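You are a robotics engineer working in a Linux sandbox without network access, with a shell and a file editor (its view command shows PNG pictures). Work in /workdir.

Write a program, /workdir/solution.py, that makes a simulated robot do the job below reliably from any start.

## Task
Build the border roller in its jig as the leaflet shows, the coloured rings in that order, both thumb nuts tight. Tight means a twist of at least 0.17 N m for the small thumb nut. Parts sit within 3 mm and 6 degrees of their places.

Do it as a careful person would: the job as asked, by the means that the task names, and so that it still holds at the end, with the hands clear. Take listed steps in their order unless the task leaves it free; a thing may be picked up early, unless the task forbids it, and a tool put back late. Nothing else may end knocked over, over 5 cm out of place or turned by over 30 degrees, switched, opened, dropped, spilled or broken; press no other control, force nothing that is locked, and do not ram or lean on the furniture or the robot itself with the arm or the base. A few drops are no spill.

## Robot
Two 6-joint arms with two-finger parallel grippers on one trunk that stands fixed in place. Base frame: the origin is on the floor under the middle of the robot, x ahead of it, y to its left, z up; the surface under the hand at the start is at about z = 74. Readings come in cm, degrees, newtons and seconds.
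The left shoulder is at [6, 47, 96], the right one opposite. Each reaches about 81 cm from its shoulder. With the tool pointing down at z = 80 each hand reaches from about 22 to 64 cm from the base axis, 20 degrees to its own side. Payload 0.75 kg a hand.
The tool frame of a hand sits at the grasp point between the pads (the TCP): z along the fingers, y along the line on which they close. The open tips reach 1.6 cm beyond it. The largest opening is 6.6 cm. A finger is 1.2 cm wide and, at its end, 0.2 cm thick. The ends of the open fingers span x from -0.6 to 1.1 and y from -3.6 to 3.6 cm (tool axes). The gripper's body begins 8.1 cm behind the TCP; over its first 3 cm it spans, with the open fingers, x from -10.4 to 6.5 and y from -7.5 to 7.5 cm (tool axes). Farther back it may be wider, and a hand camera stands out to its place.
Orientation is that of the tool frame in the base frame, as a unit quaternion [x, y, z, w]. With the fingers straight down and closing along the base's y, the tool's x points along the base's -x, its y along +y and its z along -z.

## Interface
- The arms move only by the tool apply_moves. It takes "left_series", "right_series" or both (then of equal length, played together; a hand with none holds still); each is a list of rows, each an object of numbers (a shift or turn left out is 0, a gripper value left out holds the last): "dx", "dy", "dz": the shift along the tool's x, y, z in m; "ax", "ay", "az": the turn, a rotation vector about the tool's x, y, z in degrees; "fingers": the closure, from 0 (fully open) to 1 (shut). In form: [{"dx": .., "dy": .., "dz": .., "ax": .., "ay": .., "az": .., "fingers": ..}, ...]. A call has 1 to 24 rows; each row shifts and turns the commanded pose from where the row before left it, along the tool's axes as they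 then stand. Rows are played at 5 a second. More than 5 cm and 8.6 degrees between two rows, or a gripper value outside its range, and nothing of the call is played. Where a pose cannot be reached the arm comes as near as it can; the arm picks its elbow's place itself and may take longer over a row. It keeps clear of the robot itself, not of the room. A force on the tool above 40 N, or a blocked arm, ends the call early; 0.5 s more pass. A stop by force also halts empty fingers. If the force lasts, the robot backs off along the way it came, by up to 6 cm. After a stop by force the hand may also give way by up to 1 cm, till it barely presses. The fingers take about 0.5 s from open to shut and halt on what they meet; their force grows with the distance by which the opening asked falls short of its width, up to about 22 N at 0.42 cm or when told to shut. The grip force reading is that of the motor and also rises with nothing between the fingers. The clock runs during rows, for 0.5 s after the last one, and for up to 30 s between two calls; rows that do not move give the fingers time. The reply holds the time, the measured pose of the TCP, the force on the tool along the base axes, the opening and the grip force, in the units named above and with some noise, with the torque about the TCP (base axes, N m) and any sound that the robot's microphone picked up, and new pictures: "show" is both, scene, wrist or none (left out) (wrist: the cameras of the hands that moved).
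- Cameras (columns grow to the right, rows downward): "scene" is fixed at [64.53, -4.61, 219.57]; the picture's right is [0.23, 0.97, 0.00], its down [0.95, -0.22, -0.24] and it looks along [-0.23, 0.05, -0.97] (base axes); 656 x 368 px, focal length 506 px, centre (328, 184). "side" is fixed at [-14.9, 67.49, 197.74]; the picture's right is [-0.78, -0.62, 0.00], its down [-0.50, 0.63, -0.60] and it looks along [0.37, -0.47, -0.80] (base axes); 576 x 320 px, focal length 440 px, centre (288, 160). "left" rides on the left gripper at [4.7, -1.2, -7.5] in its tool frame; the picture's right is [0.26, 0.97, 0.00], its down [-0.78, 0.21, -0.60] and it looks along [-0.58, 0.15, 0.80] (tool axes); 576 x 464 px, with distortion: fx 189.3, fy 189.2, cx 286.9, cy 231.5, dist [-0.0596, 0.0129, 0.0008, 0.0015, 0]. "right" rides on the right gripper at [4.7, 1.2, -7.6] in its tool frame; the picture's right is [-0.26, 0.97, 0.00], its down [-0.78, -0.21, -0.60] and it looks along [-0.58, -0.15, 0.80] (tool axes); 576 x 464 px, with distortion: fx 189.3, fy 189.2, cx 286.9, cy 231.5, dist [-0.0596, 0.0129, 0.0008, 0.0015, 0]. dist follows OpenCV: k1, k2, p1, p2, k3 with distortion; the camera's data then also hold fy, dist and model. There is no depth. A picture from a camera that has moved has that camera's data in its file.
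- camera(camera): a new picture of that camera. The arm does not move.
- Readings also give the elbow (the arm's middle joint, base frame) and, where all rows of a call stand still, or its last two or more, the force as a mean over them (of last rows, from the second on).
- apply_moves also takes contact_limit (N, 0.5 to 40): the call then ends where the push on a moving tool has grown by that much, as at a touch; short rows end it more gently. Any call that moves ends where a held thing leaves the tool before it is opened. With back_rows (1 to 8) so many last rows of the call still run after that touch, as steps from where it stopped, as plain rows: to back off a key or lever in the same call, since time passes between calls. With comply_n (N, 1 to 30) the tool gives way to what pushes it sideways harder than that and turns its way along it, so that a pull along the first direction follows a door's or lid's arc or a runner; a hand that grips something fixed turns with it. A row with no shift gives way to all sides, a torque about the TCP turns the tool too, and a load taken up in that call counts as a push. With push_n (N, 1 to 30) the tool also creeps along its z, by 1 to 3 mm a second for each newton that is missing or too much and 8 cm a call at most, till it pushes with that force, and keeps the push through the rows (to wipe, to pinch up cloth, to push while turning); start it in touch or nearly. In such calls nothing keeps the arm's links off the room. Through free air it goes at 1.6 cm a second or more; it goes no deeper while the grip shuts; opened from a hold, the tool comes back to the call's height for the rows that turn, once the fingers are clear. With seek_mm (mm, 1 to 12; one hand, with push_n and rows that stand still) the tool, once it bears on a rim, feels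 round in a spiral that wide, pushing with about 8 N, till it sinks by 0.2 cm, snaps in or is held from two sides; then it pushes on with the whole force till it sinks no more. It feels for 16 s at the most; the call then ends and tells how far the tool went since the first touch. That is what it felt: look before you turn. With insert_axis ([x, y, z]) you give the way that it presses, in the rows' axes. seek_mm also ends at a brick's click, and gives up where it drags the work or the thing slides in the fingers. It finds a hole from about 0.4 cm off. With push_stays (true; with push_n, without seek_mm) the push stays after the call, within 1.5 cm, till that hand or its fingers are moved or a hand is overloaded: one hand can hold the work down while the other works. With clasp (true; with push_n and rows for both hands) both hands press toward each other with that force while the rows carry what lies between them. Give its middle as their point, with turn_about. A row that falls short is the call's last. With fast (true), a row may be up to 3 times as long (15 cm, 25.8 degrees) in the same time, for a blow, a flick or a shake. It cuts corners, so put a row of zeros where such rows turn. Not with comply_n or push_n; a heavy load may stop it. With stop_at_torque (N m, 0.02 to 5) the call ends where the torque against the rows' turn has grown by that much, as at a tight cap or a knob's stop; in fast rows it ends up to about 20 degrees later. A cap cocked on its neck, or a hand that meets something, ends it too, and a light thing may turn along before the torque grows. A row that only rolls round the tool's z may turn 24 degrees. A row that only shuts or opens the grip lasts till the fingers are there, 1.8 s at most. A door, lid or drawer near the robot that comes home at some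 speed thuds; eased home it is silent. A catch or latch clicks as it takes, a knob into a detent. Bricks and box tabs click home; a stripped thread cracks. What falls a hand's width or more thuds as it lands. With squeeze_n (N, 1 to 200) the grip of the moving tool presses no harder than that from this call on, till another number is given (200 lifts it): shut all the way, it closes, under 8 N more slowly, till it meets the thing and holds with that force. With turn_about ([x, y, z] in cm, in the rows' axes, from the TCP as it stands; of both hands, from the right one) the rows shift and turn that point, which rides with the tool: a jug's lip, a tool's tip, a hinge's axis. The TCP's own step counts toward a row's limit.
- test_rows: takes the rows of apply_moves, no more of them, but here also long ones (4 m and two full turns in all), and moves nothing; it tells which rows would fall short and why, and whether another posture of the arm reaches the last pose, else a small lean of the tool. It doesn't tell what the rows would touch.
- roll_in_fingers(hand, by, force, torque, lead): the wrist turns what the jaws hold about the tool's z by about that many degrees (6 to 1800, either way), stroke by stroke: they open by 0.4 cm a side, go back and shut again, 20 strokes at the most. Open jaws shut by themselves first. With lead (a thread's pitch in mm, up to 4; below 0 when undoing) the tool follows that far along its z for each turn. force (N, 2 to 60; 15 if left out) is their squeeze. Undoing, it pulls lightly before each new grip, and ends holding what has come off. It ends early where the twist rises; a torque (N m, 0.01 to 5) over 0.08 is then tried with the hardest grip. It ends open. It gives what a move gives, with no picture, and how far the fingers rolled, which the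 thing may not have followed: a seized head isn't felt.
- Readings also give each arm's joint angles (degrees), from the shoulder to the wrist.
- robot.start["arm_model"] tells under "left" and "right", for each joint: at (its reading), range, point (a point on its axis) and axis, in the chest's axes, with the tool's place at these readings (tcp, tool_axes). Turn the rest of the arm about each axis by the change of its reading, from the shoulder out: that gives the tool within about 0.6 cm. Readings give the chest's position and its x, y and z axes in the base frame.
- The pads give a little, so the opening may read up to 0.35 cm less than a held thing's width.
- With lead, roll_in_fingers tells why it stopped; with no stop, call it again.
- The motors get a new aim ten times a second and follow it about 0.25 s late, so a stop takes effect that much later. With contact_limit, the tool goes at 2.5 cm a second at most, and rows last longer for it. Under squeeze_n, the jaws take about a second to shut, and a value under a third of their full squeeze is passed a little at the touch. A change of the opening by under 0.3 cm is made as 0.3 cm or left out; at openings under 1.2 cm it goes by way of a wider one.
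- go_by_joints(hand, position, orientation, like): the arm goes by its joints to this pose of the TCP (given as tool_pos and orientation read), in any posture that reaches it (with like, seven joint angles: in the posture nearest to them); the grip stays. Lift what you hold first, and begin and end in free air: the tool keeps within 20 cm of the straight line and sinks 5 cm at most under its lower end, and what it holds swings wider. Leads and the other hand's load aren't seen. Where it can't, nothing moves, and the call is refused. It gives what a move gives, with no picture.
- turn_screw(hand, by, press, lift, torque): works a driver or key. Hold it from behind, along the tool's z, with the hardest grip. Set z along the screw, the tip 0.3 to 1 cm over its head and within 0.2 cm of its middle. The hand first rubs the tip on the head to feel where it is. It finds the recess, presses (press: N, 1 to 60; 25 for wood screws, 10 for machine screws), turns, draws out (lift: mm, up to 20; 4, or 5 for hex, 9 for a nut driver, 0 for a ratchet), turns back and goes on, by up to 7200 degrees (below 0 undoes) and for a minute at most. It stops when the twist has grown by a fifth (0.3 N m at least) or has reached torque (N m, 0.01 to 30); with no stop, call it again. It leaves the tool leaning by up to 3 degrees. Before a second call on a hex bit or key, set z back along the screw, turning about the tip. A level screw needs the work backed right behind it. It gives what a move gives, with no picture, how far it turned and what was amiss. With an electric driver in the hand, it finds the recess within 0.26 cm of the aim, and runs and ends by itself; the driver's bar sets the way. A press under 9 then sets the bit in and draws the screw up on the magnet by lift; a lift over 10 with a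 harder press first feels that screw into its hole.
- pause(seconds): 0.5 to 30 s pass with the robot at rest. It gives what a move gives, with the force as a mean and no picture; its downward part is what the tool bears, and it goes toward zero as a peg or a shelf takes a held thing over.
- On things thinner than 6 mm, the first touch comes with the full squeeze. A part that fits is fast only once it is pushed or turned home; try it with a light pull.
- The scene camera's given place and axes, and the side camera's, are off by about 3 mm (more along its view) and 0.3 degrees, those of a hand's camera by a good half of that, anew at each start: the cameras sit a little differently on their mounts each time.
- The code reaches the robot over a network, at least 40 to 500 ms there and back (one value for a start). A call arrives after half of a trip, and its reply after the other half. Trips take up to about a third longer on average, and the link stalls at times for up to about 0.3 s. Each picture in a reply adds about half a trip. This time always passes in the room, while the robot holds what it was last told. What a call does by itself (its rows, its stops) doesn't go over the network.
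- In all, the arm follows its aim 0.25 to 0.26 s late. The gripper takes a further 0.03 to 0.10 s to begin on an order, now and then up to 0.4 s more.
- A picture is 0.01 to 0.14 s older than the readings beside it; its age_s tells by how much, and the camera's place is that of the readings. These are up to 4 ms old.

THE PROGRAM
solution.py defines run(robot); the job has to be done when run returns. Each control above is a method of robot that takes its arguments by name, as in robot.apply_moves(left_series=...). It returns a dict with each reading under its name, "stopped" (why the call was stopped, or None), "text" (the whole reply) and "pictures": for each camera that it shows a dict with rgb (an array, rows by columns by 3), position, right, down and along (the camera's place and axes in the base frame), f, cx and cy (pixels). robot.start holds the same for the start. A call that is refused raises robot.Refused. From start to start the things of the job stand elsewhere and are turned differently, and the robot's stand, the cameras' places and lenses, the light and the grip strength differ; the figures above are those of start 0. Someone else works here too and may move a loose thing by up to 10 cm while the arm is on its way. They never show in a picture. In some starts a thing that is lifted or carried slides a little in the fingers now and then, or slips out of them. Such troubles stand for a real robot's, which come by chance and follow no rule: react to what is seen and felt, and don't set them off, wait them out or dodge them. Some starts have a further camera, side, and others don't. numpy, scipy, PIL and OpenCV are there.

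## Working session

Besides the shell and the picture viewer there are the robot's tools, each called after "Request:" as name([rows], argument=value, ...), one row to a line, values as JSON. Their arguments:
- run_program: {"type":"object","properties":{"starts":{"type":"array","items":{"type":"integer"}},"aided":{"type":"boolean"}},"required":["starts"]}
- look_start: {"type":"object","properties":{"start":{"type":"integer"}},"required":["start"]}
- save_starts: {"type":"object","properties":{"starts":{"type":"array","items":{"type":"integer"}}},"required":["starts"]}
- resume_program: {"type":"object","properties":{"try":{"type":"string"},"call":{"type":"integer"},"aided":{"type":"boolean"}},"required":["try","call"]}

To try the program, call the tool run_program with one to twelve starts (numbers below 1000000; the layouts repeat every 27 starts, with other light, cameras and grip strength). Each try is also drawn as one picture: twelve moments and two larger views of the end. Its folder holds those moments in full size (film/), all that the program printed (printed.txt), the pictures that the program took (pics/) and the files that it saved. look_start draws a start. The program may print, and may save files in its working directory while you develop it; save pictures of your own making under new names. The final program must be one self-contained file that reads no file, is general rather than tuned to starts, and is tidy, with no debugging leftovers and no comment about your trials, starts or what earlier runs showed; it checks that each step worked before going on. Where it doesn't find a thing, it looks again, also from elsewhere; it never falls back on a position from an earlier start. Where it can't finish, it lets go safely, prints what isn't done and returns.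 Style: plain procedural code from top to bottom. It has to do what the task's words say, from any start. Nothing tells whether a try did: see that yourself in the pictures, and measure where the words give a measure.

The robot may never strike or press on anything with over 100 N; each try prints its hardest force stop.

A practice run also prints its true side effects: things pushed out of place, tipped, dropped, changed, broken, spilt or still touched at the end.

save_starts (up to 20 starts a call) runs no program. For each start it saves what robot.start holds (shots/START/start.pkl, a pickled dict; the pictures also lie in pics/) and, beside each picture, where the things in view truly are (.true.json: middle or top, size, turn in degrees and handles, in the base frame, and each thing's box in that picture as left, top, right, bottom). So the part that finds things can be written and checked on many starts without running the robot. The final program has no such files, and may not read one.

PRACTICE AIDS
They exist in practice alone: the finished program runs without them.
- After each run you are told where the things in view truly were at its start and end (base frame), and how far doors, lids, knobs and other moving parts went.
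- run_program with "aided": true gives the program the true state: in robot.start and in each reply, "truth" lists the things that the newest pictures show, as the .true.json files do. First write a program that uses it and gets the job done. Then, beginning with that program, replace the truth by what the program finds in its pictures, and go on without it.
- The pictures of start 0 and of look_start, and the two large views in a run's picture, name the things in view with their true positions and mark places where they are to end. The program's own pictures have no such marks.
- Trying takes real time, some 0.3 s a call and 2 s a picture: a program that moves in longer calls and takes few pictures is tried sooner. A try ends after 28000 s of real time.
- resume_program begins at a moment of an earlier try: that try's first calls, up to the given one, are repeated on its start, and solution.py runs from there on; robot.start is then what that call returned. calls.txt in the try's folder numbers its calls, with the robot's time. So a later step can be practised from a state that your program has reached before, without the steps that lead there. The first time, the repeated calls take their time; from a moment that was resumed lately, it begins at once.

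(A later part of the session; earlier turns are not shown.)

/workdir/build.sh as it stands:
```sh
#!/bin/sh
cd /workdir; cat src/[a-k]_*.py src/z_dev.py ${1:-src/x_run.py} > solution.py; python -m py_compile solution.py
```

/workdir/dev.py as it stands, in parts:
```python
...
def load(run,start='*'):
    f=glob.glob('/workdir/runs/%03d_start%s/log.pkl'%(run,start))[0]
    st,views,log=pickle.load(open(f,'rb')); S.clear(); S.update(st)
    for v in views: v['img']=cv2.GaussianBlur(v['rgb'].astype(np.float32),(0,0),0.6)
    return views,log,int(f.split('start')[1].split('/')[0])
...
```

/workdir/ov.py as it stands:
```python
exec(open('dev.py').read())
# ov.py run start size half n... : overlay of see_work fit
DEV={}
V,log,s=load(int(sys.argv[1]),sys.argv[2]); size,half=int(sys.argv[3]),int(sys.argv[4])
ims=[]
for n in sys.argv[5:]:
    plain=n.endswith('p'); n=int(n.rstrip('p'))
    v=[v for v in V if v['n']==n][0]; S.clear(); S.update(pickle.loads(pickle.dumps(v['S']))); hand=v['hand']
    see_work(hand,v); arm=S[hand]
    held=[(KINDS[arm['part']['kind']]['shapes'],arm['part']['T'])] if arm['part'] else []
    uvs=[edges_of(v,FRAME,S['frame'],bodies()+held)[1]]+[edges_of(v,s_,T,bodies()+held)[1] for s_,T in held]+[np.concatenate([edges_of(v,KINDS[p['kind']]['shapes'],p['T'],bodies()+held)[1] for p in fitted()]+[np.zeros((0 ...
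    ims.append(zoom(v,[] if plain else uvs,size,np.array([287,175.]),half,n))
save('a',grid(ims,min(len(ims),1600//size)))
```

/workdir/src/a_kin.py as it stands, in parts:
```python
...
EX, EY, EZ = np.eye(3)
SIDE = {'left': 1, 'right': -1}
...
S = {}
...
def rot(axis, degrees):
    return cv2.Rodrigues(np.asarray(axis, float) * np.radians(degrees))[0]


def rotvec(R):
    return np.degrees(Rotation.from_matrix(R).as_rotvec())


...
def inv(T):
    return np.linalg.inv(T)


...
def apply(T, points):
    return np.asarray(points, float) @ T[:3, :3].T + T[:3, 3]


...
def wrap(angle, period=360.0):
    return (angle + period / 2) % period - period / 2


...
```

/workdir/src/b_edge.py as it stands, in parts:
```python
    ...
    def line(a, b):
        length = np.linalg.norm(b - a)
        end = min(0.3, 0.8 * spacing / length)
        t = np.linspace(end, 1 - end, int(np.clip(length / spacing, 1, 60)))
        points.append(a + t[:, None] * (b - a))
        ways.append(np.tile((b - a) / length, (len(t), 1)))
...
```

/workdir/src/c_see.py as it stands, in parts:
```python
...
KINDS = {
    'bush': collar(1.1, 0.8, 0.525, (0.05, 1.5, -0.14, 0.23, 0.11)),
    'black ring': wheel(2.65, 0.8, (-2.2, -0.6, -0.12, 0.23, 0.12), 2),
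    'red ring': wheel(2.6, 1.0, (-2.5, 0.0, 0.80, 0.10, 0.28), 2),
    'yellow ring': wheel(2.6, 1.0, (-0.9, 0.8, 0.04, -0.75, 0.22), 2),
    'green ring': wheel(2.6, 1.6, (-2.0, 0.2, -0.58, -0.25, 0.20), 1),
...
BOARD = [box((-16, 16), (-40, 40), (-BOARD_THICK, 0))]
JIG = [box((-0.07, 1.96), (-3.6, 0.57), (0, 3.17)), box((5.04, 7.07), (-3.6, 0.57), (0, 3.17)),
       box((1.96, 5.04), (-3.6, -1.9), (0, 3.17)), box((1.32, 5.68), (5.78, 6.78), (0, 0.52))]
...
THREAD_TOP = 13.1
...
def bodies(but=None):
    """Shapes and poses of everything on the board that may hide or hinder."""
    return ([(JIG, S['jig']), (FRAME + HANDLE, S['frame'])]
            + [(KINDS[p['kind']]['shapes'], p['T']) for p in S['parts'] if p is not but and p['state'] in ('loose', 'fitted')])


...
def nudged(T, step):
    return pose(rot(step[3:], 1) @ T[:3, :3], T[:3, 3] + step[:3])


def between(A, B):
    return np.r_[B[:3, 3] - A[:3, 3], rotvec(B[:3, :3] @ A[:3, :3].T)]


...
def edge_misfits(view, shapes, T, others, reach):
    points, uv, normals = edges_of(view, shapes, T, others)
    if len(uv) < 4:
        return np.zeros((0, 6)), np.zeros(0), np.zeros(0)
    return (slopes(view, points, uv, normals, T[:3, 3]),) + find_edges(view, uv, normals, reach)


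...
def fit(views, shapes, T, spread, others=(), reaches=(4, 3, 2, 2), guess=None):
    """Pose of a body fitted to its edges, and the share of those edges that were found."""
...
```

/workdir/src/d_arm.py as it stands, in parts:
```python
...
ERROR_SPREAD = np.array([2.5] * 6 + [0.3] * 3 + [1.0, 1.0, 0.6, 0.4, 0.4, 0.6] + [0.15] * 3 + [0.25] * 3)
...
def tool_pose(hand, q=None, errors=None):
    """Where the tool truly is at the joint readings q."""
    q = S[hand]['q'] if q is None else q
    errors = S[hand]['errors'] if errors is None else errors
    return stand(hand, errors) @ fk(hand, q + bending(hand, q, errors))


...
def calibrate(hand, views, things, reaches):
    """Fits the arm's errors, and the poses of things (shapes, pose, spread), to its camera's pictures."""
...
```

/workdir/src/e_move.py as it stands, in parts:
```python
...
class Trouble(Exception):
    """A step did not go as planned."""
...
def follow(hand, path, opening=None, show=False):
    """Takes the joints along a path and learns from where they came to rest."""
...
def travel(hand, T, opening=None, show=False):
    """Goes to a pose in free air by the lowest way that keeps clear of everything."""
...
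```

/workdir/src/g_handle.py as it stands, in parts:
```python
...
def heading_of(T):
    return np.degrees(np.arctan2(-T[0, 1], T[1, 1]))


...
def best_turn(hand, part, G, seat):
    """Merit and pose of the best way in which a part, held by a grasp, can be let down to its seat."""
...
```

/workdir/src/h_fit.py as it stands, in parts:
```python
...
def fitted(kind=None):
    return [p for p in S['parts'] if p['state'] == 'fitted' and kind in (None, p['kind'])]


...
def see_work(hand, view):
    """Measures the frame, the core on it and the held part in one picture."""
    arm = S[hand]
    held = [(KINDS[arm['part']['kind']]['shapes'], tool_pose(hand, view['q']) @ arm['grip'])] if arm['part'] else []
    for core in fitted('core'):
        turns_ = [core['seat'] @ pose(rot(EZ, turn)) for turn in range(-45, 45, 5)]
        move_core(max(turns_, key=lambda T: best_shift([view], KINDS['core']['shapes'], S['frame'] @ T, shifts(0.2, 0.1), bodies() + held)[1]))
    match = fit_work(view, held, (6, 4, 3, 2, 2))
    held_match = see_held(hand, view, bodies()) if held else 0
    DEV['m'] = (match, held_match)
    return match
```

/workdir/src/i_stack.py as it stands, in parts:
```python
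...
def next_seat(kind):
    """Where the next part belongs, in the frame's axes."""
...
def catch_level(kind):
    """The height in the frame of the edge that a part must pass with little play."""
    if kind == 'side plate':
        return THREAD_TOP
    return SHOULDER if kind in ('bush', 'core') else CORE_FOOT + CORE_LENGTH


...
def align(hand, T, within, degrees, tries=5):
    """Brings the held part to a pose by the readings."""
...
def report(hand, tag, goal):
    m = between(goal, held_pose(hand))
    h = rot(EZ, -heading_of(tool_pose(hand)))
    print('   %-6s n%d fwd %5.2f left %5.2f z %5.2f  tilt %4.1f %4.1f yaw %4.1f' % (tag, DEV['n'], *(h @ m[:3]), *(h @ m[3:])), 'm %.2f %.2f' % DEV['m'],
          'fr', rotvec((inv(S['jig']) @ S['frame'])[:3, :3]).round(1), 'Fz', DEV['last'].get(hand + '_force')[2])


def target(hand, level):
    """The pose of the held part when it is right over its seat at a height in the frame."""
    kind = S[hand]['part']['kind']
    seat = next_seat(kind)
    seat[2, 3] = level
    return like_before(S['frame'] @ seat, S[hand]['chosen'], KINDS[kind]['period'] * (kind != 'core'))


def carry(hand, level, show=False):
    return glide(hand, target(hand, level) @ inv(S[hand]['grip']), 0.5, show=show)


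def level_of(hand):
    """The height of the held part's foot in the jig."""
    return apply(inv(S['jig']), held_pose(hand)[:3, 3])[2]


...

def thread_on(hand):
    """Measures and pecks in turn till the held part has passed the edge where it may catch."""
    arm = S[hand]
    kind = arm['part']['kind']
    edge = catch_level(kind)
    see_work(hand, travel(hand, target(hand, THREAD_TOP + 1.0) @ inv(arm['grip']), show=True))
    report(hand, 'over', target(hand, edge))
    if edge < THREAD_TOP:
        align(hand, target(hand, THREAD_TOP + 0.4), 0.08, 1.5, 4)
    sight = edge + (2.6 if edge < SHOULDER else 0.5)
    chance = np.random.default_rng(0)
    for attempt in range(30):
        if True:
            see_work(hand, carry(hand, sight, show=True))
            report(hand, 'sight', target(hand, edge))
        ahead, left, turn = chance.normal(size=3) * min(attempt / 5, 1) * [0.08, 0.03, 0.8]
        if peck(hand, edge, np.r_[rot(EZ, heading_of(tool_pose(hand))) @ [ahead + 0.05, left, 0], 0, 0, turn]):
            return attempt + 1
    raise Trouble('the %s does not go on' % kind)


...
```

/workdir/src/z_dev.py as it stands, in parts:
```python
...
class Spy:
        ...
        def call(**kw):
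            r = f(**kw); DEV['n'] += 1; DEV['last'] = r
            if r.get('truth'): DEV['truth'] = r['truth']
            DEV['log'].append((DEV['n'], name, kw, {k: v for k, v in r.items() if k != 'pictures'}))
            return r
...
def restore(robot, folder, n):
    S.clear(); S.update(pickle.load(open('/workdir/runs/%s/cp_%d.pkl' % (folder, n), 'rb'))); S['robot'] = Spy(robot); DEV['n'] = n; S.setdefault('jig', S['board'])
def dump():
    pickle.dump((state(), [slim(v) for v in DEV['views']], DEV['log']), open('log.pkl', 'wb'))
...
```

```bash
cd /workdir && grep -E "DONE|plan|took|CP" runs/017_start6/printed.txt | cut -c1-120
cat > tr.py <<'E'
exec(open('dev.py').read())
# tr.py run [n0 n1]: held part and core estimates against truth
DEV={}
V,log,s=load(int(sys.argv[1])); L={n:r for n,_,_,r in log}
n0,n1=(int(sys.argv[2]),int(sys.argv[3])) if len(sys.argv)>2 else (0,1e9)
res={}
for v in V:
    S.clear(); S.update(pickle.loads(pickle.dumps(v['S']))); hand=v['hand']; arm=S[hand]
    tool=tool_pose(hand,v['q']); loc=apply(inv(S['frame']),tool[:3,3])
    if np.linalg.norm(loc[:2])>4 or not arm['part'] or not n0<=v['n']<=n1: continue
    kind=arm['part']['kind']; info=KINDS[kind]; g=arm['grip']
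    see_work(hand,v)
    T,m=fit([v],info['shapes'],tool@g,(0.15,0.15,0.15,2,2,2),bodies(),(4,3,2,2))
    tr=L[v['n']].get('truth') or []
    if isinstance(tr,dict): tr=tr['things']
    h=rot(EZ,-heading_of(tool))
    def err(T,mid,per):
        c=apply(T,mid); t=min(tr,key=lambda t:np.linalg.norm(np.array(t['centre'])-c))
        return np.r_[h@(c-t['centre']),wrap(np.degrees(np.arctan2(T[1,0],T[0,0]))-t['yaw'],per) if per else 0]
    e=err(T,[0,0,4.25 if kind=='core' else info['height']/2],info['period'])
    cs=fitted('core'); c=err(cs[0]['T'],[0,0,4.25],90) if cs else np.zeros(4)
    res.setdefault((len(fitted()),kind,hand),[]).append(np.r_[e,c])
    if len(sys.argv)>2: print(v['n'],kind,e,c,'%.2f %.2f'%(m,DEV['m'][0]))
for k,r in res.items():
    r=np.array(r); print(k,len(r),'held',np.mean(r,0)[:4],'sd',r.std(0)[:4],'| core',np.median(r,0)[4:],'sd',r.std(0)[4:])
E
python tr.py 17
```

```text
DONE red ring pecks 17 seat 0.00 0.18
plan yellow ring 0.8914800431875101 left
took yellow ring left 5.11 match 0.6982049127861558 [-0.04  0.04  0.08  0.7  -0.57  0.35]
CP holding yellow ring 321
DONE yellow ring pecks 2 seat 0.10 0.21
plan green ring 0.4489417712109203 right
took green ring right 5.15 match 0.5877520390776659 [-0.06  0.08  0.15 -0.29 -0.85  0.3 ]
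plan green ring 0.903988206526525 left
took green ring left 5.11 match 0.6117648503396722 [-0.16  0.05  0.07 -0.12 -0.26  0.03]
CP holding green ring 368
DONE green ring pecks 2 seat 0.00 0.22
plan yellow ring 0.7567004935169628 left
took yellow ring left 5.16 match 0.7114319718319505 [-0.19  0.05  0.23  0.82 -0.48  0.42]
CP holding yellow ring 403
DONE yellow ring pecks 7 seat 0.00 0.26
plan red ring 0.7925422854537533 right
took red ring right 5.12 match 0.7244936398631225 [-0.06 -0.03  0.2  -0.36 -0.8  -0.16]
CP holding red ring 481
DONE red ring pecks 8 seat -0.15 0.21
plan black ring 0.8148998803681464 right
took black ring right 5.13 match 0.587154806747757 [-0.07  0.05  0.27 -0.1  -0.47 -0.09]
CP holding black ring 572
(3, 'red ring', 'left') 18 held [ 0.15 -0.16 -0.04 -1.25] sd [0.03 0.02 0.03 0.29] | core [-0.1  -0.24  0.12 -1.23] sd [0.06 0.04 0.05 7.72]
(4, 'yellow ring', 'left') 3 held [-0.17 -0.22  0.88 -3.86] sd [0.01 0.01 0.06 0.79] | core [-0.18 -0.24  0.14 -3.5 ] sd [0.06 0.02 0.07 2.88]
(5, 'green ring', 'left') 3 held [ 0.12 -0.17 -0.01 -0.22] sd [0.01 0.02 0.03 0.24] | core [-0.07 -0.25 -0.06 -0.82] sd [0.01 0.04 0.03 0.28]
(6, 'yellow ring', 'left') 8 held [ 0.23 -0.14 -0.01 -0.68] sd [0.03 0.03 0.03 0.14] | core [ 0.04 -0.19 -0.01 -1.  ] sd [0.01 0.04 0.01 1.57]
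(7, 'red ring', 'right') 9 held [-0.02  0.13  0.03 -0.1 ] sd [0.03 0.03 0.02 0.37] | core [-0.12  0.13  0.07  0.39] sd [0.03 0.03 0.02 2.16]
(8, 'black ring', 'right') 25 held [0.01 0.15 0.06 0.85] sd [0.03 0.03 0.03 0.3 ] | core [-0.1   0.19  0.1   2.82] sd [0.02 0.02 0.03 6.59]
```

```bash
cd /workdir && cat runs/017_start6/pics/$(ls runs/017_start6/pics | grep left.json | head -1) | head -c 700; echo; cat > t24.py <<'E'
exec(open('dev.py').read())
V,log,s=load(11); st=pickle.load(open('runs/011_start6/cp_21.pkl','rb'))
for hand in SIDE:
  for sc in (0.97,0.98,0.99,0.995,1.0,1.005,1.01,1.02):
    S.clear(); S.update(pickle.loads(pickle.dumps(st))); S['jig']=S['board']
    vs=[dict(v) for v in V if v['hand']==hand and v['n']<=21]
    for v in vs: v['K']=v['K']*[[sc,1,1],[1,sc,1],[1,1,1]]
    things = [(BOARD, S['board'], [1e-3] * 6), (JIG, S['board'], [1e-3] * 6)]
    poses,m=calibrate(hand,vs,things,(4,3,2,2))
    r=[];w=[]
    for v in vs:
        for sh in (BOARD,JIG):
            J,o,ww=edge_misfits(v,sh,S['board'],bodies(),2); r.append(o); w.append(ww)
    r=np.concatenate(r); w=np.concatenate(w)
    print(hand,sc,'%.3f'%((w*np.exp(-.5*(r/.4)**2)).sum()/w.sum()),'prior %.1f'%((S[hand]['errors']/ERROR_SPREAD)**2).sum(),S[hand]['errors'][15:],S[hand]['errors'][9:12])
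E
python t24.py
```

```text
{"position": [38.83, 6.21, 83.89], "right": [-0.7798, 0.6136, -0.1239], "down": [0.1736, 0.4023, 0.8989], "along": [0.6014, 0.6795, -0.4202], "f": 189.3, "cx": 286.9, "cy": 231.5, "fy": 189.2, "dist": [-0.0596, 0.0129, 0.0008, 0.0015, 0], "model": "radial", "age_s": 0.047}
left 0.97 0.757 prior 23.2 [-0.52  0.32  0.15  0.25  0.38 -0.06] [ 0.6   0.25 -0.09]
left 0.98 0.803 prior 12.8 [-0.32  0.27  0.11  0.22  0.33 -0.06] [0.49 0.43 0.14]
left 0.99 0.842 prior 6.0 [-0.12  0.18  0.07  0.16  0.29 -0.06] [0.53 0.45 0.26]
left 0.995 0.861 prior 4.5 [-0.    0.17  0.03  0.13  0.23 -0.06] [0.53 0.42 0.24]
left 1.0 0.868 prior 4.5 [ 0.12  0.15 -0.02  0.11  0.17 -0.06] [0.52 0.4  0.2 ]
left 1.005 0.867 prior 6.3 [ 0.26  0.1  -0.06  0.09  0.12 -0.06] [0.5  0.42 0.16]
left 1.01 0.851 prior 9.7 [ 0.37  0.08 -0.09  0.06  0.07 -0.06] [0.51 0.41 0.16]
left 1.02 0.803 prior 19.8 [ 0.59 -0.   -0.13 -0.01  0.01 -0.06] [0.54 0.41 0.24]
right 0.97 0.773 prior 50.0 [-0.82 -0.37  0.09 -0.46  0.43 -0.01] [-0.19  0.63 -0.42]
right 0.98 0.812 prior 29.0 [-0.6  -0.23  0.13 -0.26  0.37 -0.03] [-0.18  0.62 -0.15]
right 0.99 0.866 prior 16.0 [-0.38 -0.13  0.12 -0.16  0.3  -0.03] [-0.2   0.58  0.01]
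right 0.995 0.886 prior 11.3 [-0.26 -0.1   0.1  -0.13  0.25 -0.04] [-0.26  0.54  0.04]
right 1.0 0.896 prior 8.3 [-0.13 -0.06  0.06 -0.11  0.2  -0.04] [-0.33  0.5   0.03]
right 1.005 0.892 prior 7.2 [-0.   -0.03  0.03 -0.09  0.14 -0.04] [-0.4   0.46  0.02]
right 1.01 0.879 prior 7.9 [ 0.12  0.    0.01 -0.07  0.09 -0.04] [-0.47  0.42  0.02]
right 1.02 0.835 prior 13.8 [ 0.35  0.08 -0.02  0.    0.01 -0.04] [-0.55  0.35  0.11]
```

```bash
cd /workdir && grep -E "dip|DONE|low" runs/017_start6/printed.txt | cut -c4-75 | head -75 | awk '{print}' | sed 's/tilt/t/;s/left/l/;s/fwd/f/' | paste - - | column -t -s$'\t'
```

```text
bash: column: command not found
```

```bash
cd /workdir && grep -E "dip|DONE|low" runs/017_start6/printed.txt | awk '/DONE/{print; next}{printf "%s %s f%s l%s z%s y%s | ", $1,$2,$4,$6,$8,$13}' | head -6
```

```text
dip n161 f0.02 l-0.13 z-0.07 y-0.2 | dip n166 f0.02 l-0.04 z-0.06 y0.1 | dip n175 f0.03 l0.09 z-0.24 y0.0 | dip2 n176 f0.04 l0.09 z-0.29 y0.0 | dip n185 f0.05 l0.09 z-0.21 y0.2 | dip2 n186 f0.04 l0.11 z-0.24 y0.1 | dip n193 f-0.17 l-0.14 z-0.18 y-0.8 | dip2 n194 f-0.19 l-0.13 z-0.18 y-0.8 | dip n203 f-0.05 l-0.10 z-0.15 y0.2 | dip2 n204 f-0.10 l-0.12 z-0.14 y-0.0 | dip n213 f0.06 l0.01 z-0.10 y-0.1 | dip2 n214 f0.08 l0.00 z-0.26 y-0.2 | dip n223 f0.15 l-0.15 z-0.22 y0.4 | dip2 n224 f0.16 l-0.15 z-0.22 y0.4 | dip n233 f0.15 l-0.15 z-0.23 y-0.3 | dip2 n234 f0.17 l-0.14 z-0.24 y-0.4 | dip n243 f-0.06 l-0.24 z-0.09 y-0.4 | dip n252 f-0.02 l-0.07 z-0.07 y0.2 | dip n261 f0.12 l-0.17 z-0.14 y0.5 | dip2 n262 f0.13 l-0.16 z-0.13 y0.6 | dip n271 f-0.03 l0.02 z-0.12 y1.0 | dip2 n272 f0.00 l0.01 z-0.13 y0.9 | dip n281 f0.16 l-0.17 z-0.21 y1.3 | dip2 n282 f0.16 l-0.13 z-0.26 y1.1 | dip n291 f0.07 l0.04 z-0.28 y0.4 | dip2 n292 f0.08 l0.04 z-0.32 y0.4 | dip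 n300 f0.01 l-0.11 z-0.11 y1.2 | dip2 n301 f0.04 l-0.10 z-0.12 y1.3 | dip n310 f0.27 l0.05 z-0.28 y0.5 | dip2 n311 f0.26 l0.04 z-0.41 y0.4 | low n312 f0.26 l0.08 z0.24 y0.1 | DONE red ring pecks 17 seat 0.00 0.18
plan yellow f0.8914800431875101 l z y | took yellow fleft lmatch z[-0.04 y0.35] | CP holding fring l z y | dip n331 f0.19 l0.04 z0.42 y0.3 | dip n340 f-0.04 l-0.17 z-0.45 y-0.0 | dip2 n341 f-0.09 l-0.21 z-0.69 y-0.0 | low n342 f0.16 l0.17 z0.55 y0.1 | DONE yellow ring pecks 2 seat 0.10 0.21
dip n381 f-0.08 l-0.00 z-0.06 y0.1 | dip n390 f0.11 l0.00 z-0.21 y0.3 | dip2 n391 f0.09 l-0.00 z-0.44 y0.1 | low n392 f0.04 l0.05 z-0.04 y0.1 | DONE green ring pecks 2 seat 0.00 0.22
plan yellow f0.7567004935169628 l z y | took yellow fleft lmatch z[-0.19 y0.42] | CP holding fring l z y | dip n417 f0.12 l0.06 z0.18 y-0.2 | dip n426 f0.03 l-0.09 z-0.09 y0.1 | dip2 n427 f0.04 l-0.12 z-0.09 y0.2 | dip n436 f-0.01 l0.03 z-0.07 y-0.3 | dip2 n437 f-0.01 l0.03 z-0.08 y-0.3 | dip n442 f-0.01 l0.05 z-0.10 y0.3 | dip2 n443 f-0.02 l0.04 z-0.10 y0.4 | dip n452 f-0.16 l-0.02 z-0.02 y-0.6 | dip n461 f-0.09 l0.02 z-0.01 y0.0 | dip n470 f-0.01 l0.05 z-0.11 y0.1 | dip2 n471 f0.14 l0.02 z-0.48 y-0.1 | low n472 f0.09 l0.01 z0.04 y0.0 | DONE yellow ring pecks 7 seat 0.00 0.26
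dip n494 f0.09 l0.10 z-0.20 y0.2 | dip2 n495 f0.06 l0.06 z-0.21 y0.2 | dip n504 f-0.01 l-0.02 z-0.26 y-0.1 | dip2 n505 f0.01 l0.00 z-0.27 y-0.1 | dip n514 f0.11 l0.00 z-0.29 y-0.2 | dip2 n515 f0.15 l-0.07 z-0.31 y-0.1 | dip n524 f-0.05 l0.10 z-0.03 y0.3 | dip n533 f-0.08 l-0.06 z-0.05 y-0.9 | dip n542 f-0.08 l0.01 z-0.12 y-0.0 | dip2 n543 f-0.08 l0.00 z-0.12 y0.0 | dip n552 f0.09 l0.06 z-0.24 y-0.3 | dip2 n553 f0.10 l0.06 z-0.24 y-0.3 | dip n558 f0.12 l-0.06 z-0.33 y0.0 | dip2 n559 f0.00 l-0.03 z-0.86 y-0.0 | low n560 f0.00 l-0.04 z-0.17 y0.1 | DONE red ring pecks 8 seat -0.15 0.21
dip n586 f0.09 l-0.10 z0.10 y-0.0 | dip n595 f-0.01 l0.08 z-0.01 y-0.2 | dip n600 f0.14 l-0.00 z-0.21 y-0.1 | dip2 n601 f0.23 l-0.06 z-0.26 y-0.3 | dip n609 f-0.04 l-0.05 z-0.20 y-0.1 | dip2 n610 f-0.01 l-0.07 z-0.23 y-0.1 | dip n618 f-0.14 l0.02 z-0.02 y-0.7 | dip n627 f0.09 l0.09 z-0.15 y0.1 | dip2 n628 f0.08 l0.01 z-0.26 y-0.2 | dip n637 f0.05 l0.04 z-0.18 y0.0 | dip2 n638 f0.06 l0.05 z-0.18 y0.1 | dip n647 f0.19 l0.01 z-0.10 y0.2 | dip n656 f0.09 l-0.19 z-0.07 y-0.9 | dip n665 f0.02 l0.03 z-0.08 y0.5 | dip n674 f-0.08 l-0.04 z-0.10 y-0.3 | dip n680 f0.06 l-0.03 z-0.22 y-0.1 | dip2 n681 f0.11 l-0.06 z-0.22 y-0.1 | dip n690 f-0.00 l0.06 z-0.18 y0.4 | dip2 n691 f0.01 l0.10 z-0.20 y0.6 | dip n700 f0.08 l-0.05 z-0.29 y0.9 | dip2 n701 f0.09 l-0.06 z-0.29 y1.0 | dip n710 f0.14 l-0.14 z-0.22 y0.1 | dip2 n711 f0.09 l-0.11 z-0.21 y0.2 | dip n718 f-0.10 l-0.08 z-0.20 y1.2 | dip2 n719 f-0.10 l-0.08 z-0.20 y1.4 | dip n728 f0.15 l0.08 z0.08 y0.1 | dip n737 f-0.16 l0.10 z-0.09 y0.3 | dip n746 f-0.02 l-0.07 z-0.15 y0.2 | dip2 n747 f0.03 l-0.10 z-0.17 y0.3 | dip n756 f0.05 l-0.07 z-0.30 y-0.7 | dip2 n757 f0.19 l-0.05 z-0.32 y-0.8 | dip n766 f-0.15 l0.18 z-0.01 y1.5 | dip n775 f-0.00 l0.00 z-0.23 y-0.1 | dip2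 n776 f0.04 l-0.06 z-0.38 y-0.1 | dip n785 f0.30 l-0.08 z-0.21 y0.5 | dip2 n786 f0.34 l-0.11 z-0.27 y0.2 | 
```

```bash
cd /workdir && python - <<'E'
p='src/h_fit.py'; s=open(p).read()
s=s.replace("for turn in range(-45, 45, 5)]","for turn in range(-12, 13, 3)]")
open(p,'w').write(s)
p='src/i_stack.py'; s=open(p).read()
s=s.replace("def thread_on(",'''def steer(hand, poses, pace=0.2):
    """Takes the held part through some poses in one call."""
    tools = [tool_pose(hand)] + [T @ inv(S[hand]['grip']) for T in poses]
    lines = [line(hand, A, B, pace) for A, B in zip(tools, tools[1:])]
    if any(path is None for path in lines):
        raise Trouble('a pose is beyond the reach of the %s arm' % hand)
    follow(hand, sum(lines, []))


def hook(hand, edge, aside, tilt=8, out=0.25, back=0.35, press=0.35):
    """Tips the held part, sets it lightly on the edge, draws its low side against the wall and rights it; tells whether it went by."""
    arm = S[hand]
    goal = nudged(target(hand, edge), aside)
    corners_ = [goal[:3, :3] @ rot(EZ, turn) @ EX for turn in range(45, 360, 90)]
    low = max(corners_, key=lambda c: c @ S['frame'][:3, 1])

    def tipped(degrees, along, height):
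        return nudged(goal, np.r_[along * low + height * EZ, degrees * np.cross(EZ, low)])
    steer(hand, [tipped(tilt, out, 0.6)], 0.6)
    align(hand, tipped(tilt, out, 0.45), 0.1, 1.5, 3)
    report(hand, 'hover', tipped(tilt, out, 0))
    arm['touching'] = True
    steer(hand, [tipped(tilt, out, -press), tipped(tilt, -back, -press)])
    report(hand, 'slid', tipped(tilt, 0, 0))
    steer(hand, [tipped(0, -back, -press - 0.2), tipped(0, 0, -0.75)])
    report(hand, 'level', tipped(0, 0, 0))
    return edge - level_of(hand) > 0.45


def thread_on(''')
open(p,'w').write(s)
E
cat > src/x_run.py <<'E'
def run(robot):
    restore(robot, '017_start6', 403)
    try:
        hand='left'; arm=S[hand]; part=arm['part']; kind=part['kind']; seat=next_seat(kind); edge=catch_level(kind)
        arm['chosen'] = best_turn(hand, part, inv(arm['grip']), S['frame'] @ seat)[1]
        see_work(hand, travel(hand, target(hand, THREAD_TOP + 1.0) @ inv(arm['grip']), show=True))
        res=[]
        for ahead,left,turn in [(0,0,0),(0,0,0),(.1,0,0),(-.1,0,0),(0,.1,0),(0,-.1,0),(0,0,3),(0,0,-3),(.1,.1,2),(-.1,-.1,-2)]:
            ok=hook(hand,edge,np.r_[rot(EZ, heading_of(tool_pose(hand))) @ [ahead + 0.15, left+0.05, 0], 0, 0, turn]); res.append(ok)
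            print('RESULT',ahead,left,turn,ok)
            g=arm['grip']; see_work(hand, carry(hand, THREAD_TOP+0.8, show=True)); arm['touching']=False
            print('  grip change',between(g,arm['grip']),'core yaw',rotvec(fitted('core')[0]['seat'][:3,:3])[2].round(1))
        print(res)
    finally:
        dump()
E
./build.sh
```

```text
(no output)
```

Request:
resume_program(try="017_start6", call=403)

```text
start 6: the program ran to its end; ended at 775 s after 61 calls; force stops 0; side effects: br ring2 is still touched; picture: runs/018_start6/film.png
truly, at the start (base frame, cm): white bush middle [33.8, 5.0, 75.3], turned -169.0 degrees; square core middle [57.6, 11.3, 79.1], turned -177.0 degrees; black bar ring middle [46.8, 34.2, 75.3], turned -174.0 degrees; red dot ring middle [48.4, -20.5, 75.4], turned -13.0 degrees; yellow diamond ring middle [30.7, 21.4, 75.4], turned 145.0 degrees; green leaf ring middle [35.1, -38.7, 75.7], turned 67.0 degrees; yellow diamond ring middle [57.4, 23.2, 75.4], turned -62.0 degrees; red dot ring middle [44.5, 12.5, 75.4], turned -25.0 degrees; black bar ring middle [34.2, -14.0, 75.3], turned 143.0 degrees; end disc middle [44.2, -34.3, 75.3], turned 133.0 degrees; white bush middle [34.2, -1.9, 75.3], turned -163.0 degrees; blue side plate middle [55.5, -26.5, 76.0], turned -90.0 degrees; small thumb nut middle [59.0, -14.1, 75.6], turned 48.0 degrees; small thumb nut middle [55.9, -19.2, 75.6], turned 88.0 degrees; blue roller frame middle [49.5, -4.6, 81.4], turned -90.0 degrees; roller work board middle [46.0, -1.0, 76.0], turned -90.0 degrees
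truly, at the end (base frame, cm): white bush middle [34.6, 4.6, 75.3], turned -170.0 degrees; square core middle [50.3, 2.7, 80.5], turned -135.0 degrees; black bar ring middle [50.3, 2.7, 77.1], turned 46.0 degrees; red dot ring middle [48.9, -21.1, 75.4], turned -14.0 degrees; yellow diamond ring middle [50.2, 3.0, 90.3], turned 48.0 degrees; green leaf ring middle [50.3, 2.7, 80.3], turned 134.0 degrees; yellow diamond ring middle [50.3, 2.6, 79.0], turned -135.0 degrees; red dot ring middle [50.3, 2.7, 78.0], turned -135.0 degrees; black bar ring middle [34.8, -14.4, 75.3], turned 142.0 degrees; end disc middle [44.6, -34.8, 75.3], turned 132.0 degrees; blue side plate middle [56.0, -27.1, 76.0], turned -91.0 degrees; small thumb nut middle [59.6, -14.8, 75.6], turned 47.0 degrees; small thumb nut middle [56.4, -19.9, 75.6], turned 88.0 degrees; blue roller frame middle [50.2, -5.0, 81.5], turned -90.0 degrees; roller work board middle [46.7, -1.6, 76.0], turned -91.0 degrees; border roller leaflet middle [75.5, -5.9, 87.3], turned -96.0 degrees
0.31 fr [-0.  -0.   1.8] Fz 2.9
   slid   n429 fwd  0.23 left  0.19 z -0.32  tilt  0.6 -0.3 yaw -0.5 m 0.22 0.31 fr [-0.  -0.   1.8] Fz 0.1
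   level  n430 fwd -0.08 left -0.02 z -0.69  tilt -0.1 -0.0 yaw  0.2 m 0.22 0.31 fr [-0.  -0.   1.8] Fz -2.1
RESULT 0 0.1 0 True
  grip change [-0.01 -0.01 -0.01  0.42 -0.39 -0.29] core yaw 43.3
   hover  n435 fwd -0.01 left -0.13 z  0.29  tilt -0.0  0.2 yaw  0.1 m 0.24 0.34 fr [ 0.1  0.  -0. ] Fz 2.1
   slid   n436 fwd  0.35 left  0.15 z -0.24  tilt  0.5 -0.6 yaw -0.5 m 0.24 0.34 fr [ 0.1  0.  -0. ] Fz 0.2
   level  n437 fwd -0.09 left  0.12 z -0.56  tilt -0.0 -0.2 yaw  0.3 m 0.24 0.34 fr [ 0.1  0.  -0. ] Fz -0.4
RESULT 0 -0.1 0 True
  grip change [-0.02 -0.01 -0.01 -0.05 -0.29 -0.55] core yaw 44.7
   hover  n442 fwd -0.07 left  0.11 z  0.43  tilt -0.1 -0.0 yaw  0.3 m 0.31 0.34 fr [-0.   0.1  0. ] Fz 1.2
   slid   n443 fwd  0.35 left  0.20 z -0.19  tilt  0.3 -0.6 yaw -0.5 m 0.31 0.34 fr [-0.   0.1  0. ] Fz 0.1
   level  n444 fwd -0.01 left  0.06 z -0.51  tilt  0.1 -0.2 yaw  0.3 m 0.31 0.34 fr [-0.   0.1  0. ] Fz -1.3
RESULT 0 0 3 True
  grip change [-0.08  0.02  0.1  -0.92 -1.03 -1.5 ] core yaw 45.6
   hover  n449 fwd -0.12 left  0.08 z  0.41  tilt  0.0  0.4 yaw  0.0 m 0.34 0.32 fr [-0.1  0.1 -0.9] Fz -0.8
   slid   n450 fwd  0.21 left  0.10 z -0.25  tilt  0.3 -0.6 yaw -0.7 m 0.34 0.32 fr [-0.1  0.1 -0.9] Fz -0.8
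   level  n451 fwd -0.09 left  0.00 z -0.62  tilt -0.0 -0.1 yaw  0.3 m 0.34 0.32 fr [-0.1  0.1 -0.9] Fz -1.5
RESULT 0 0 -3 True
  grip change [ 0.   -0.02 -0.02  0.47  0.08  0.47] core yaw 45.6
   hover  n454 fwd -0.08 left  0.03 z  0.48  tilt -0.0  0.0 yaw  0.0 m 0.33 0.33 fr [-0.2  0.1 -0.4] Fz 1.0
   slid   n455 fwd  0.26 left  0.19 z -0.27  tilt  0.3 -0.5 yaw -0.5 m 0.33 0.33 fr [-0.2  0.1 -0.4] Fz 0.0
   level  n456 fwd -0.06 left  0.13 z -0.50  tilt -0.0 -0.3 yaw  0.3 m 0.33 0.33 fr [-0.2  0.1 -0.4] Fz -1.2
RESULT 0.1 0.1 2 True
  grip change [ 0.01 -0.01 -0.02  0.57  0.05  0.51] core yaw 45.7
   hover  n461 fwd -0.06 left  0.05 z  0.25  tilt -0.4 -0.0 yaw  0.2 m 0.35 0.30 fr [-0.1  0.  -0.7] Fz 0.2
   slid   n462 fwd  0.29 left  0.17 z -0.29  tilt  0.4 -0.3 yaw -0.4 m 0.35 0.30 fr [-0.1  0.  -0.7] Fz -0.4
   level  n463 fwd -0.04 left  0.06 z -0.43  tilt  0.1  0.1 yaw  0.2 m 0.35 0.30 fr [-0.1  0.  -0.7] Fz -1.1
RESULT -0.1 -0.1 -2 True
  grip change [ 0.01  0.04  0.07 -1.9   0.24 -0.97] core yaw 45.3
[np.False_, np.True_, np.True_, np.True_, np.True_, np.True_, np.True_, np.True_, np.True_, np.True_]
```

```bash
cd /workdir && head -22 runs/018_start6/printed.txt | cut -c1-130; python ov.py 18 6 500 130 405p 405 $(python - <<'E'
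import pickle
st,V,log=pickle.load(open('/workdir/runs/018_start6/log.pkl','rb')); print(V[1]['n'],V[3]['n'],V[5]['n'],V[-1]['n'])
E
)
```

```text
   hover  n407 fwd  0.07 left -0.00 z  0.54  tilt  0.1 -0.8 yaw -0.5 m 0.13 0.22 fr [-0.   0.  -0.5] Fz 2.9
   slid   n408 fwd  0.36 left  0.22 z -0.23  tilt  0.2 -0.7 yaw -0.3 m 0.13 0.22 fr [-0.   0.  -0.5] Fz 0.7
   level  n409 fwd  0.11 left  0.07 z -0.35  tilt  0.4 -0.3 yaw -0.1 m 0.13 0.22 fr [-0.   0.  -0.5] Fz 1.4
RESULT 0 0 0 False
  grip change [-0.05  0.02  0.33  1.77  0.95  1.68] core yaw 57.5
   hover  n411 fwd -0.03 left  0.01 z  0.39  tilt  0.0  0.2 yaw -0.2 m 0.12 0.26 fr [ 0.  -0.  -2.2] Fz -1.8
   slid   n412 fwd  0.40 left  0.19 z -0.21  tilt  0.2 -0.7 yaw -0.4 m 0.12 0.26 fr [ 0.  -0.  -2.2] Fz 0.1
   level  n413 fwd  0.08 left -0.06 z -0.61  tilt  0.1 -0.3 yaw -0.2 m 0.12 0.26 fr [ 0.  -0.  -2.2] Fz -0.6
RESULT 0 0 0 True
  grip change [-0.08  0.01  0.19 -1.14  0.7   2.67] core yaw 47.1
   hover  n418 fwd -0.09 left  0.10 z  0.43  tilt  0.2  0.0 yaw -0.2 m 0.16 0.25 fr [ 0.1 -0.  -2.5] Fz 0.6
   slid   n419 fwd  0.40 left  0.05 z -0.23  tilt  0.4 -0.7 yaw -0.6 m 0.16 0.25 fr [ 0.1 -0.  -2.5] Fz 0.4
   level  n420 fwd  0.03 left -0.02 z -0.55  tilt  0.2 -0.0 yaw -0.0 m 0.16 0.25 fr [ 0.1 -0.  -2.5] Fz -0.8
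RESULT 0.1 0 0 True
  grip change [-0.1  -0.01  0.23  0.26 -0.8   1.05] core yaw 45.7
   hover  n424 fwd -0.02 left -0.03 z  0.38  tilt  0.1 -0.1 yaw -0.1 m 0.19 0.30 fr [-0.   0.   1.5] Fz 1.1
   slid   n425 fwd  0.47 left  0.22 z -0.22  tilt  0.6 -0.6 yaw -0.4 m 0.19 0.30 fr [-0.   0.   1.5] Fz 0.0
   level  n426 fwd -0.03 left  0.04 z -0.71  tilt  0.3 -0.0 yaw  0.0 m 0.19 0.30 fr [-0.   0.   1.5] Fz -1.8
RESULT -0.1 0 0 True
  grip change [-0.15  0.03  0.28 -0.45 -1.1  -0.16] core yaw 40.5
   hover  n428 fwd  0.04 left -0.03 z  0.52  tilt  0.3 -0.1 yaw -0.3 m 0.22 0.31 fr [-0.  -0.   1.8] Fz 2.9
   slid   n429 fwd  0.23 left  0.19 z -0.32  tilt  0.6 -0.3 yaw -0.5 m 0.22 0.31 fr [-0.  -0.   1.8] Fz 0.1
```

View /workdir/v/a.png

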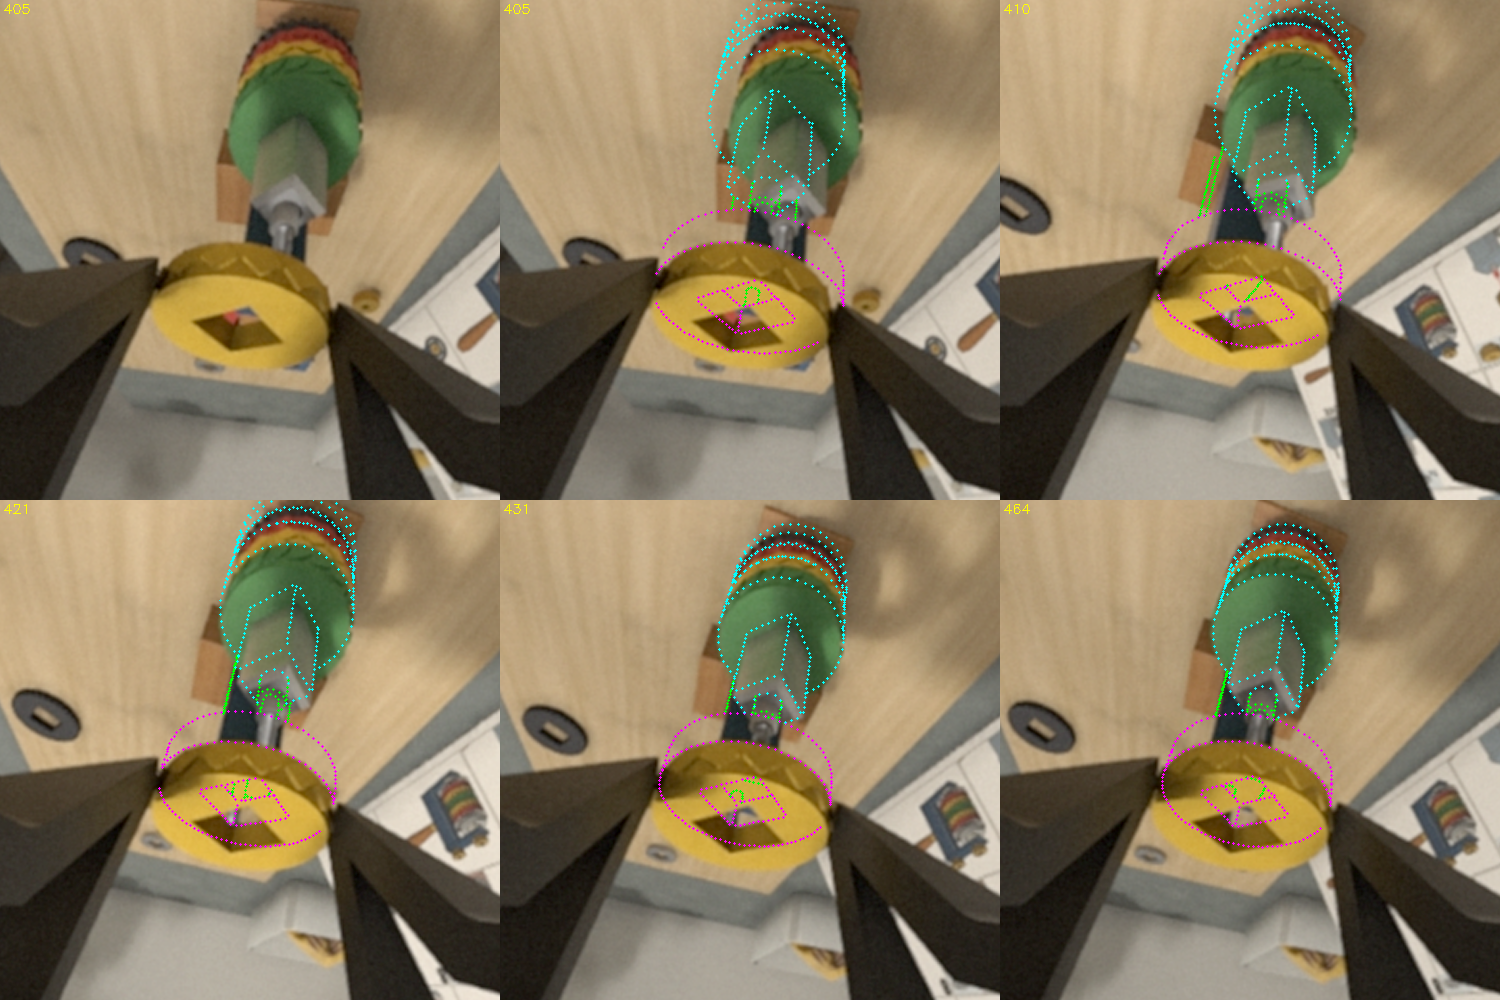

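```bash
cd /workdir && sed -n '400,408p' runs/018_start6/calls.txt | cut -c1-200; echo; sed -n '400,408p' runs/017_start6/calls.txt | cut -c1-200; python - <<'E'
import pickle,numpy as np
for r in ('017','018'):
    st,V,log=pickle.load(open(f'/workdir/runs/{r}_start6/log.pkl','rb'))
    for n,name,kw,rep in log:
        if 402<=n<=406: print(r,n,len(kw.get('left_series',[])),rep['clock'],rep['left_tool_pos'],rep['left_orientation'],rep['left_force'],rep['left_width'],rep['stopped'])
E
```

```text
400 648.2 s apply_moves
401 649.0 s apply_moves
402 650.2 s apply_moves
403 651.9 s apply_moves
404 657.6 s apply_moves
405 661.4 s apply_moves
406 663.7 s apply_moves
407 664.9 s apply_moves
408 667.3 s apply_moves

400 648.9 s apply_moves
401 649.7 s apply_moves
402 650.9 s apply_moves
403 652.7 s apply_moves
404 658.3 s apply_moves
405 662.1 s apply_moves
406 663.6 s apply_moves
407 664.6 s apply_moves
408 665.4 s apply_moves
017 402 2 650.9 [29.66, 21.32, 76.57] [-0.05, 0.967, 0.016, 0.251] [-0.1, -0.8, 4.4] 5.16 None
017 403 6 652.7 [29.73, 21.35, 79.44] [-0.054, 0.966, 0.016, 0.252] [1.1, -1.0, -4.4] 5.15 None
017 404 24 658.3 [41.02, 8.45, 96.22] [0.438, 0.892, -0.058, 0.094] [-5.2, 5.5, -1.3] 5.15 None
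017 405 16 662.1 [49.51, 3.96, 90.97] [0.746, 0.613, -0.187, 0.181] [-0.9, 0.5, 0.8] 5.15 None
017 406 3 663.6 [49.59, 3.82, 90.56] [0.716, 0.644, -0.185, 0.197] [10.8, -8.7, -1.2] 5.15 None
018 404 24 657.6 [41.05, 8.49, 96.2] [0.439, 0.892, -0.058, 0.094] [-5.5, 5.8, -1.4] 5.05 None
018 405 16 661.4 [49.57, 3.94, 91.08] [0.746, 0.612, -0.186, 0.185] [2.3, -1.1, 2.3] 5.05 None
018 406 7 663.7 [49.57, 4.3, 88.73] [0.633, 0.701, -0.192, 0.268] [4.2, -2.6, 0.6] 5.05 None
```

View /workdir/runs/018_start6/film.png

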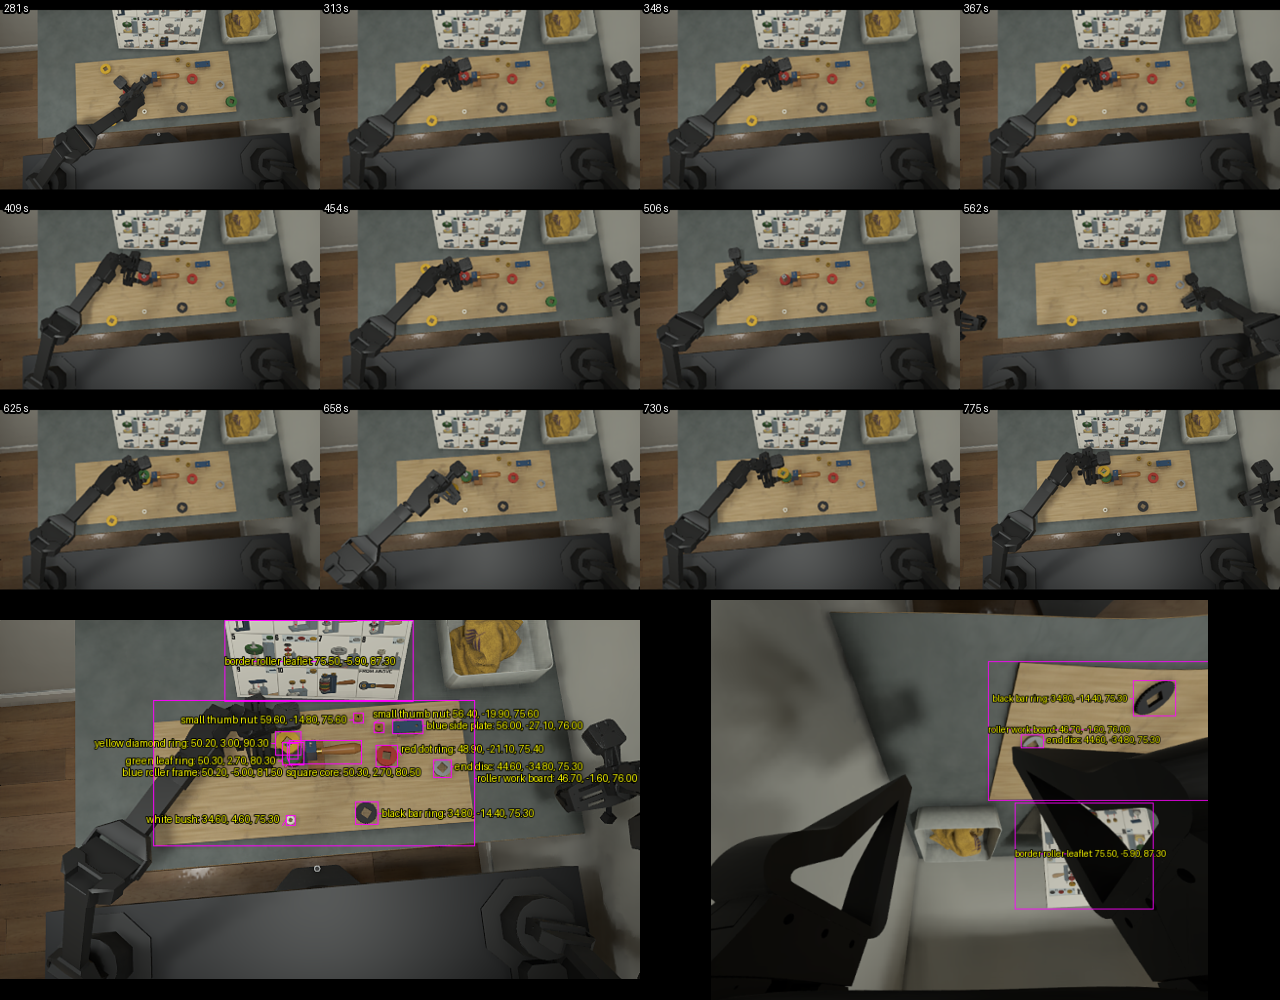

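```bash
cd /workdir && sed -i "s/restore(robot, '017_start6', 403)/restore(robot, '014_start6', 147)/" src/x_run.py && python - <<'E'
p='/workdir/src/i_stack.py'; s=open(p).read()
s=s.replace("""    print('   %-6s n%d fwd %5.2f left %5.2f z %5.2f  tilt %4.1f %4.1f yaw %4.1f' % (tag, DEV['n'], *(h @ m[:3]), *(h @ m[3:])), 'm %.2f %.2f' % DEV['m'],
          'fr', rotvec((inv(S['jig']) @ S['frame'])[:3, :3]).round(1), 'Fz', DEV['last'].get(hand + '_force')[2])""",
"""    print('%s n%d f%.2f l%.2f z%.2f t%.1f,%.1f y%.1f' % (tag, DEV['n'], *(h @ m[:3]), *(h @ m[3:])), 'F', DEV['last'].get(hand + '_force')[2], end=' | ')""")
open(p,'w').write(s)
E
./build.sh
```

```text
(no output)
```

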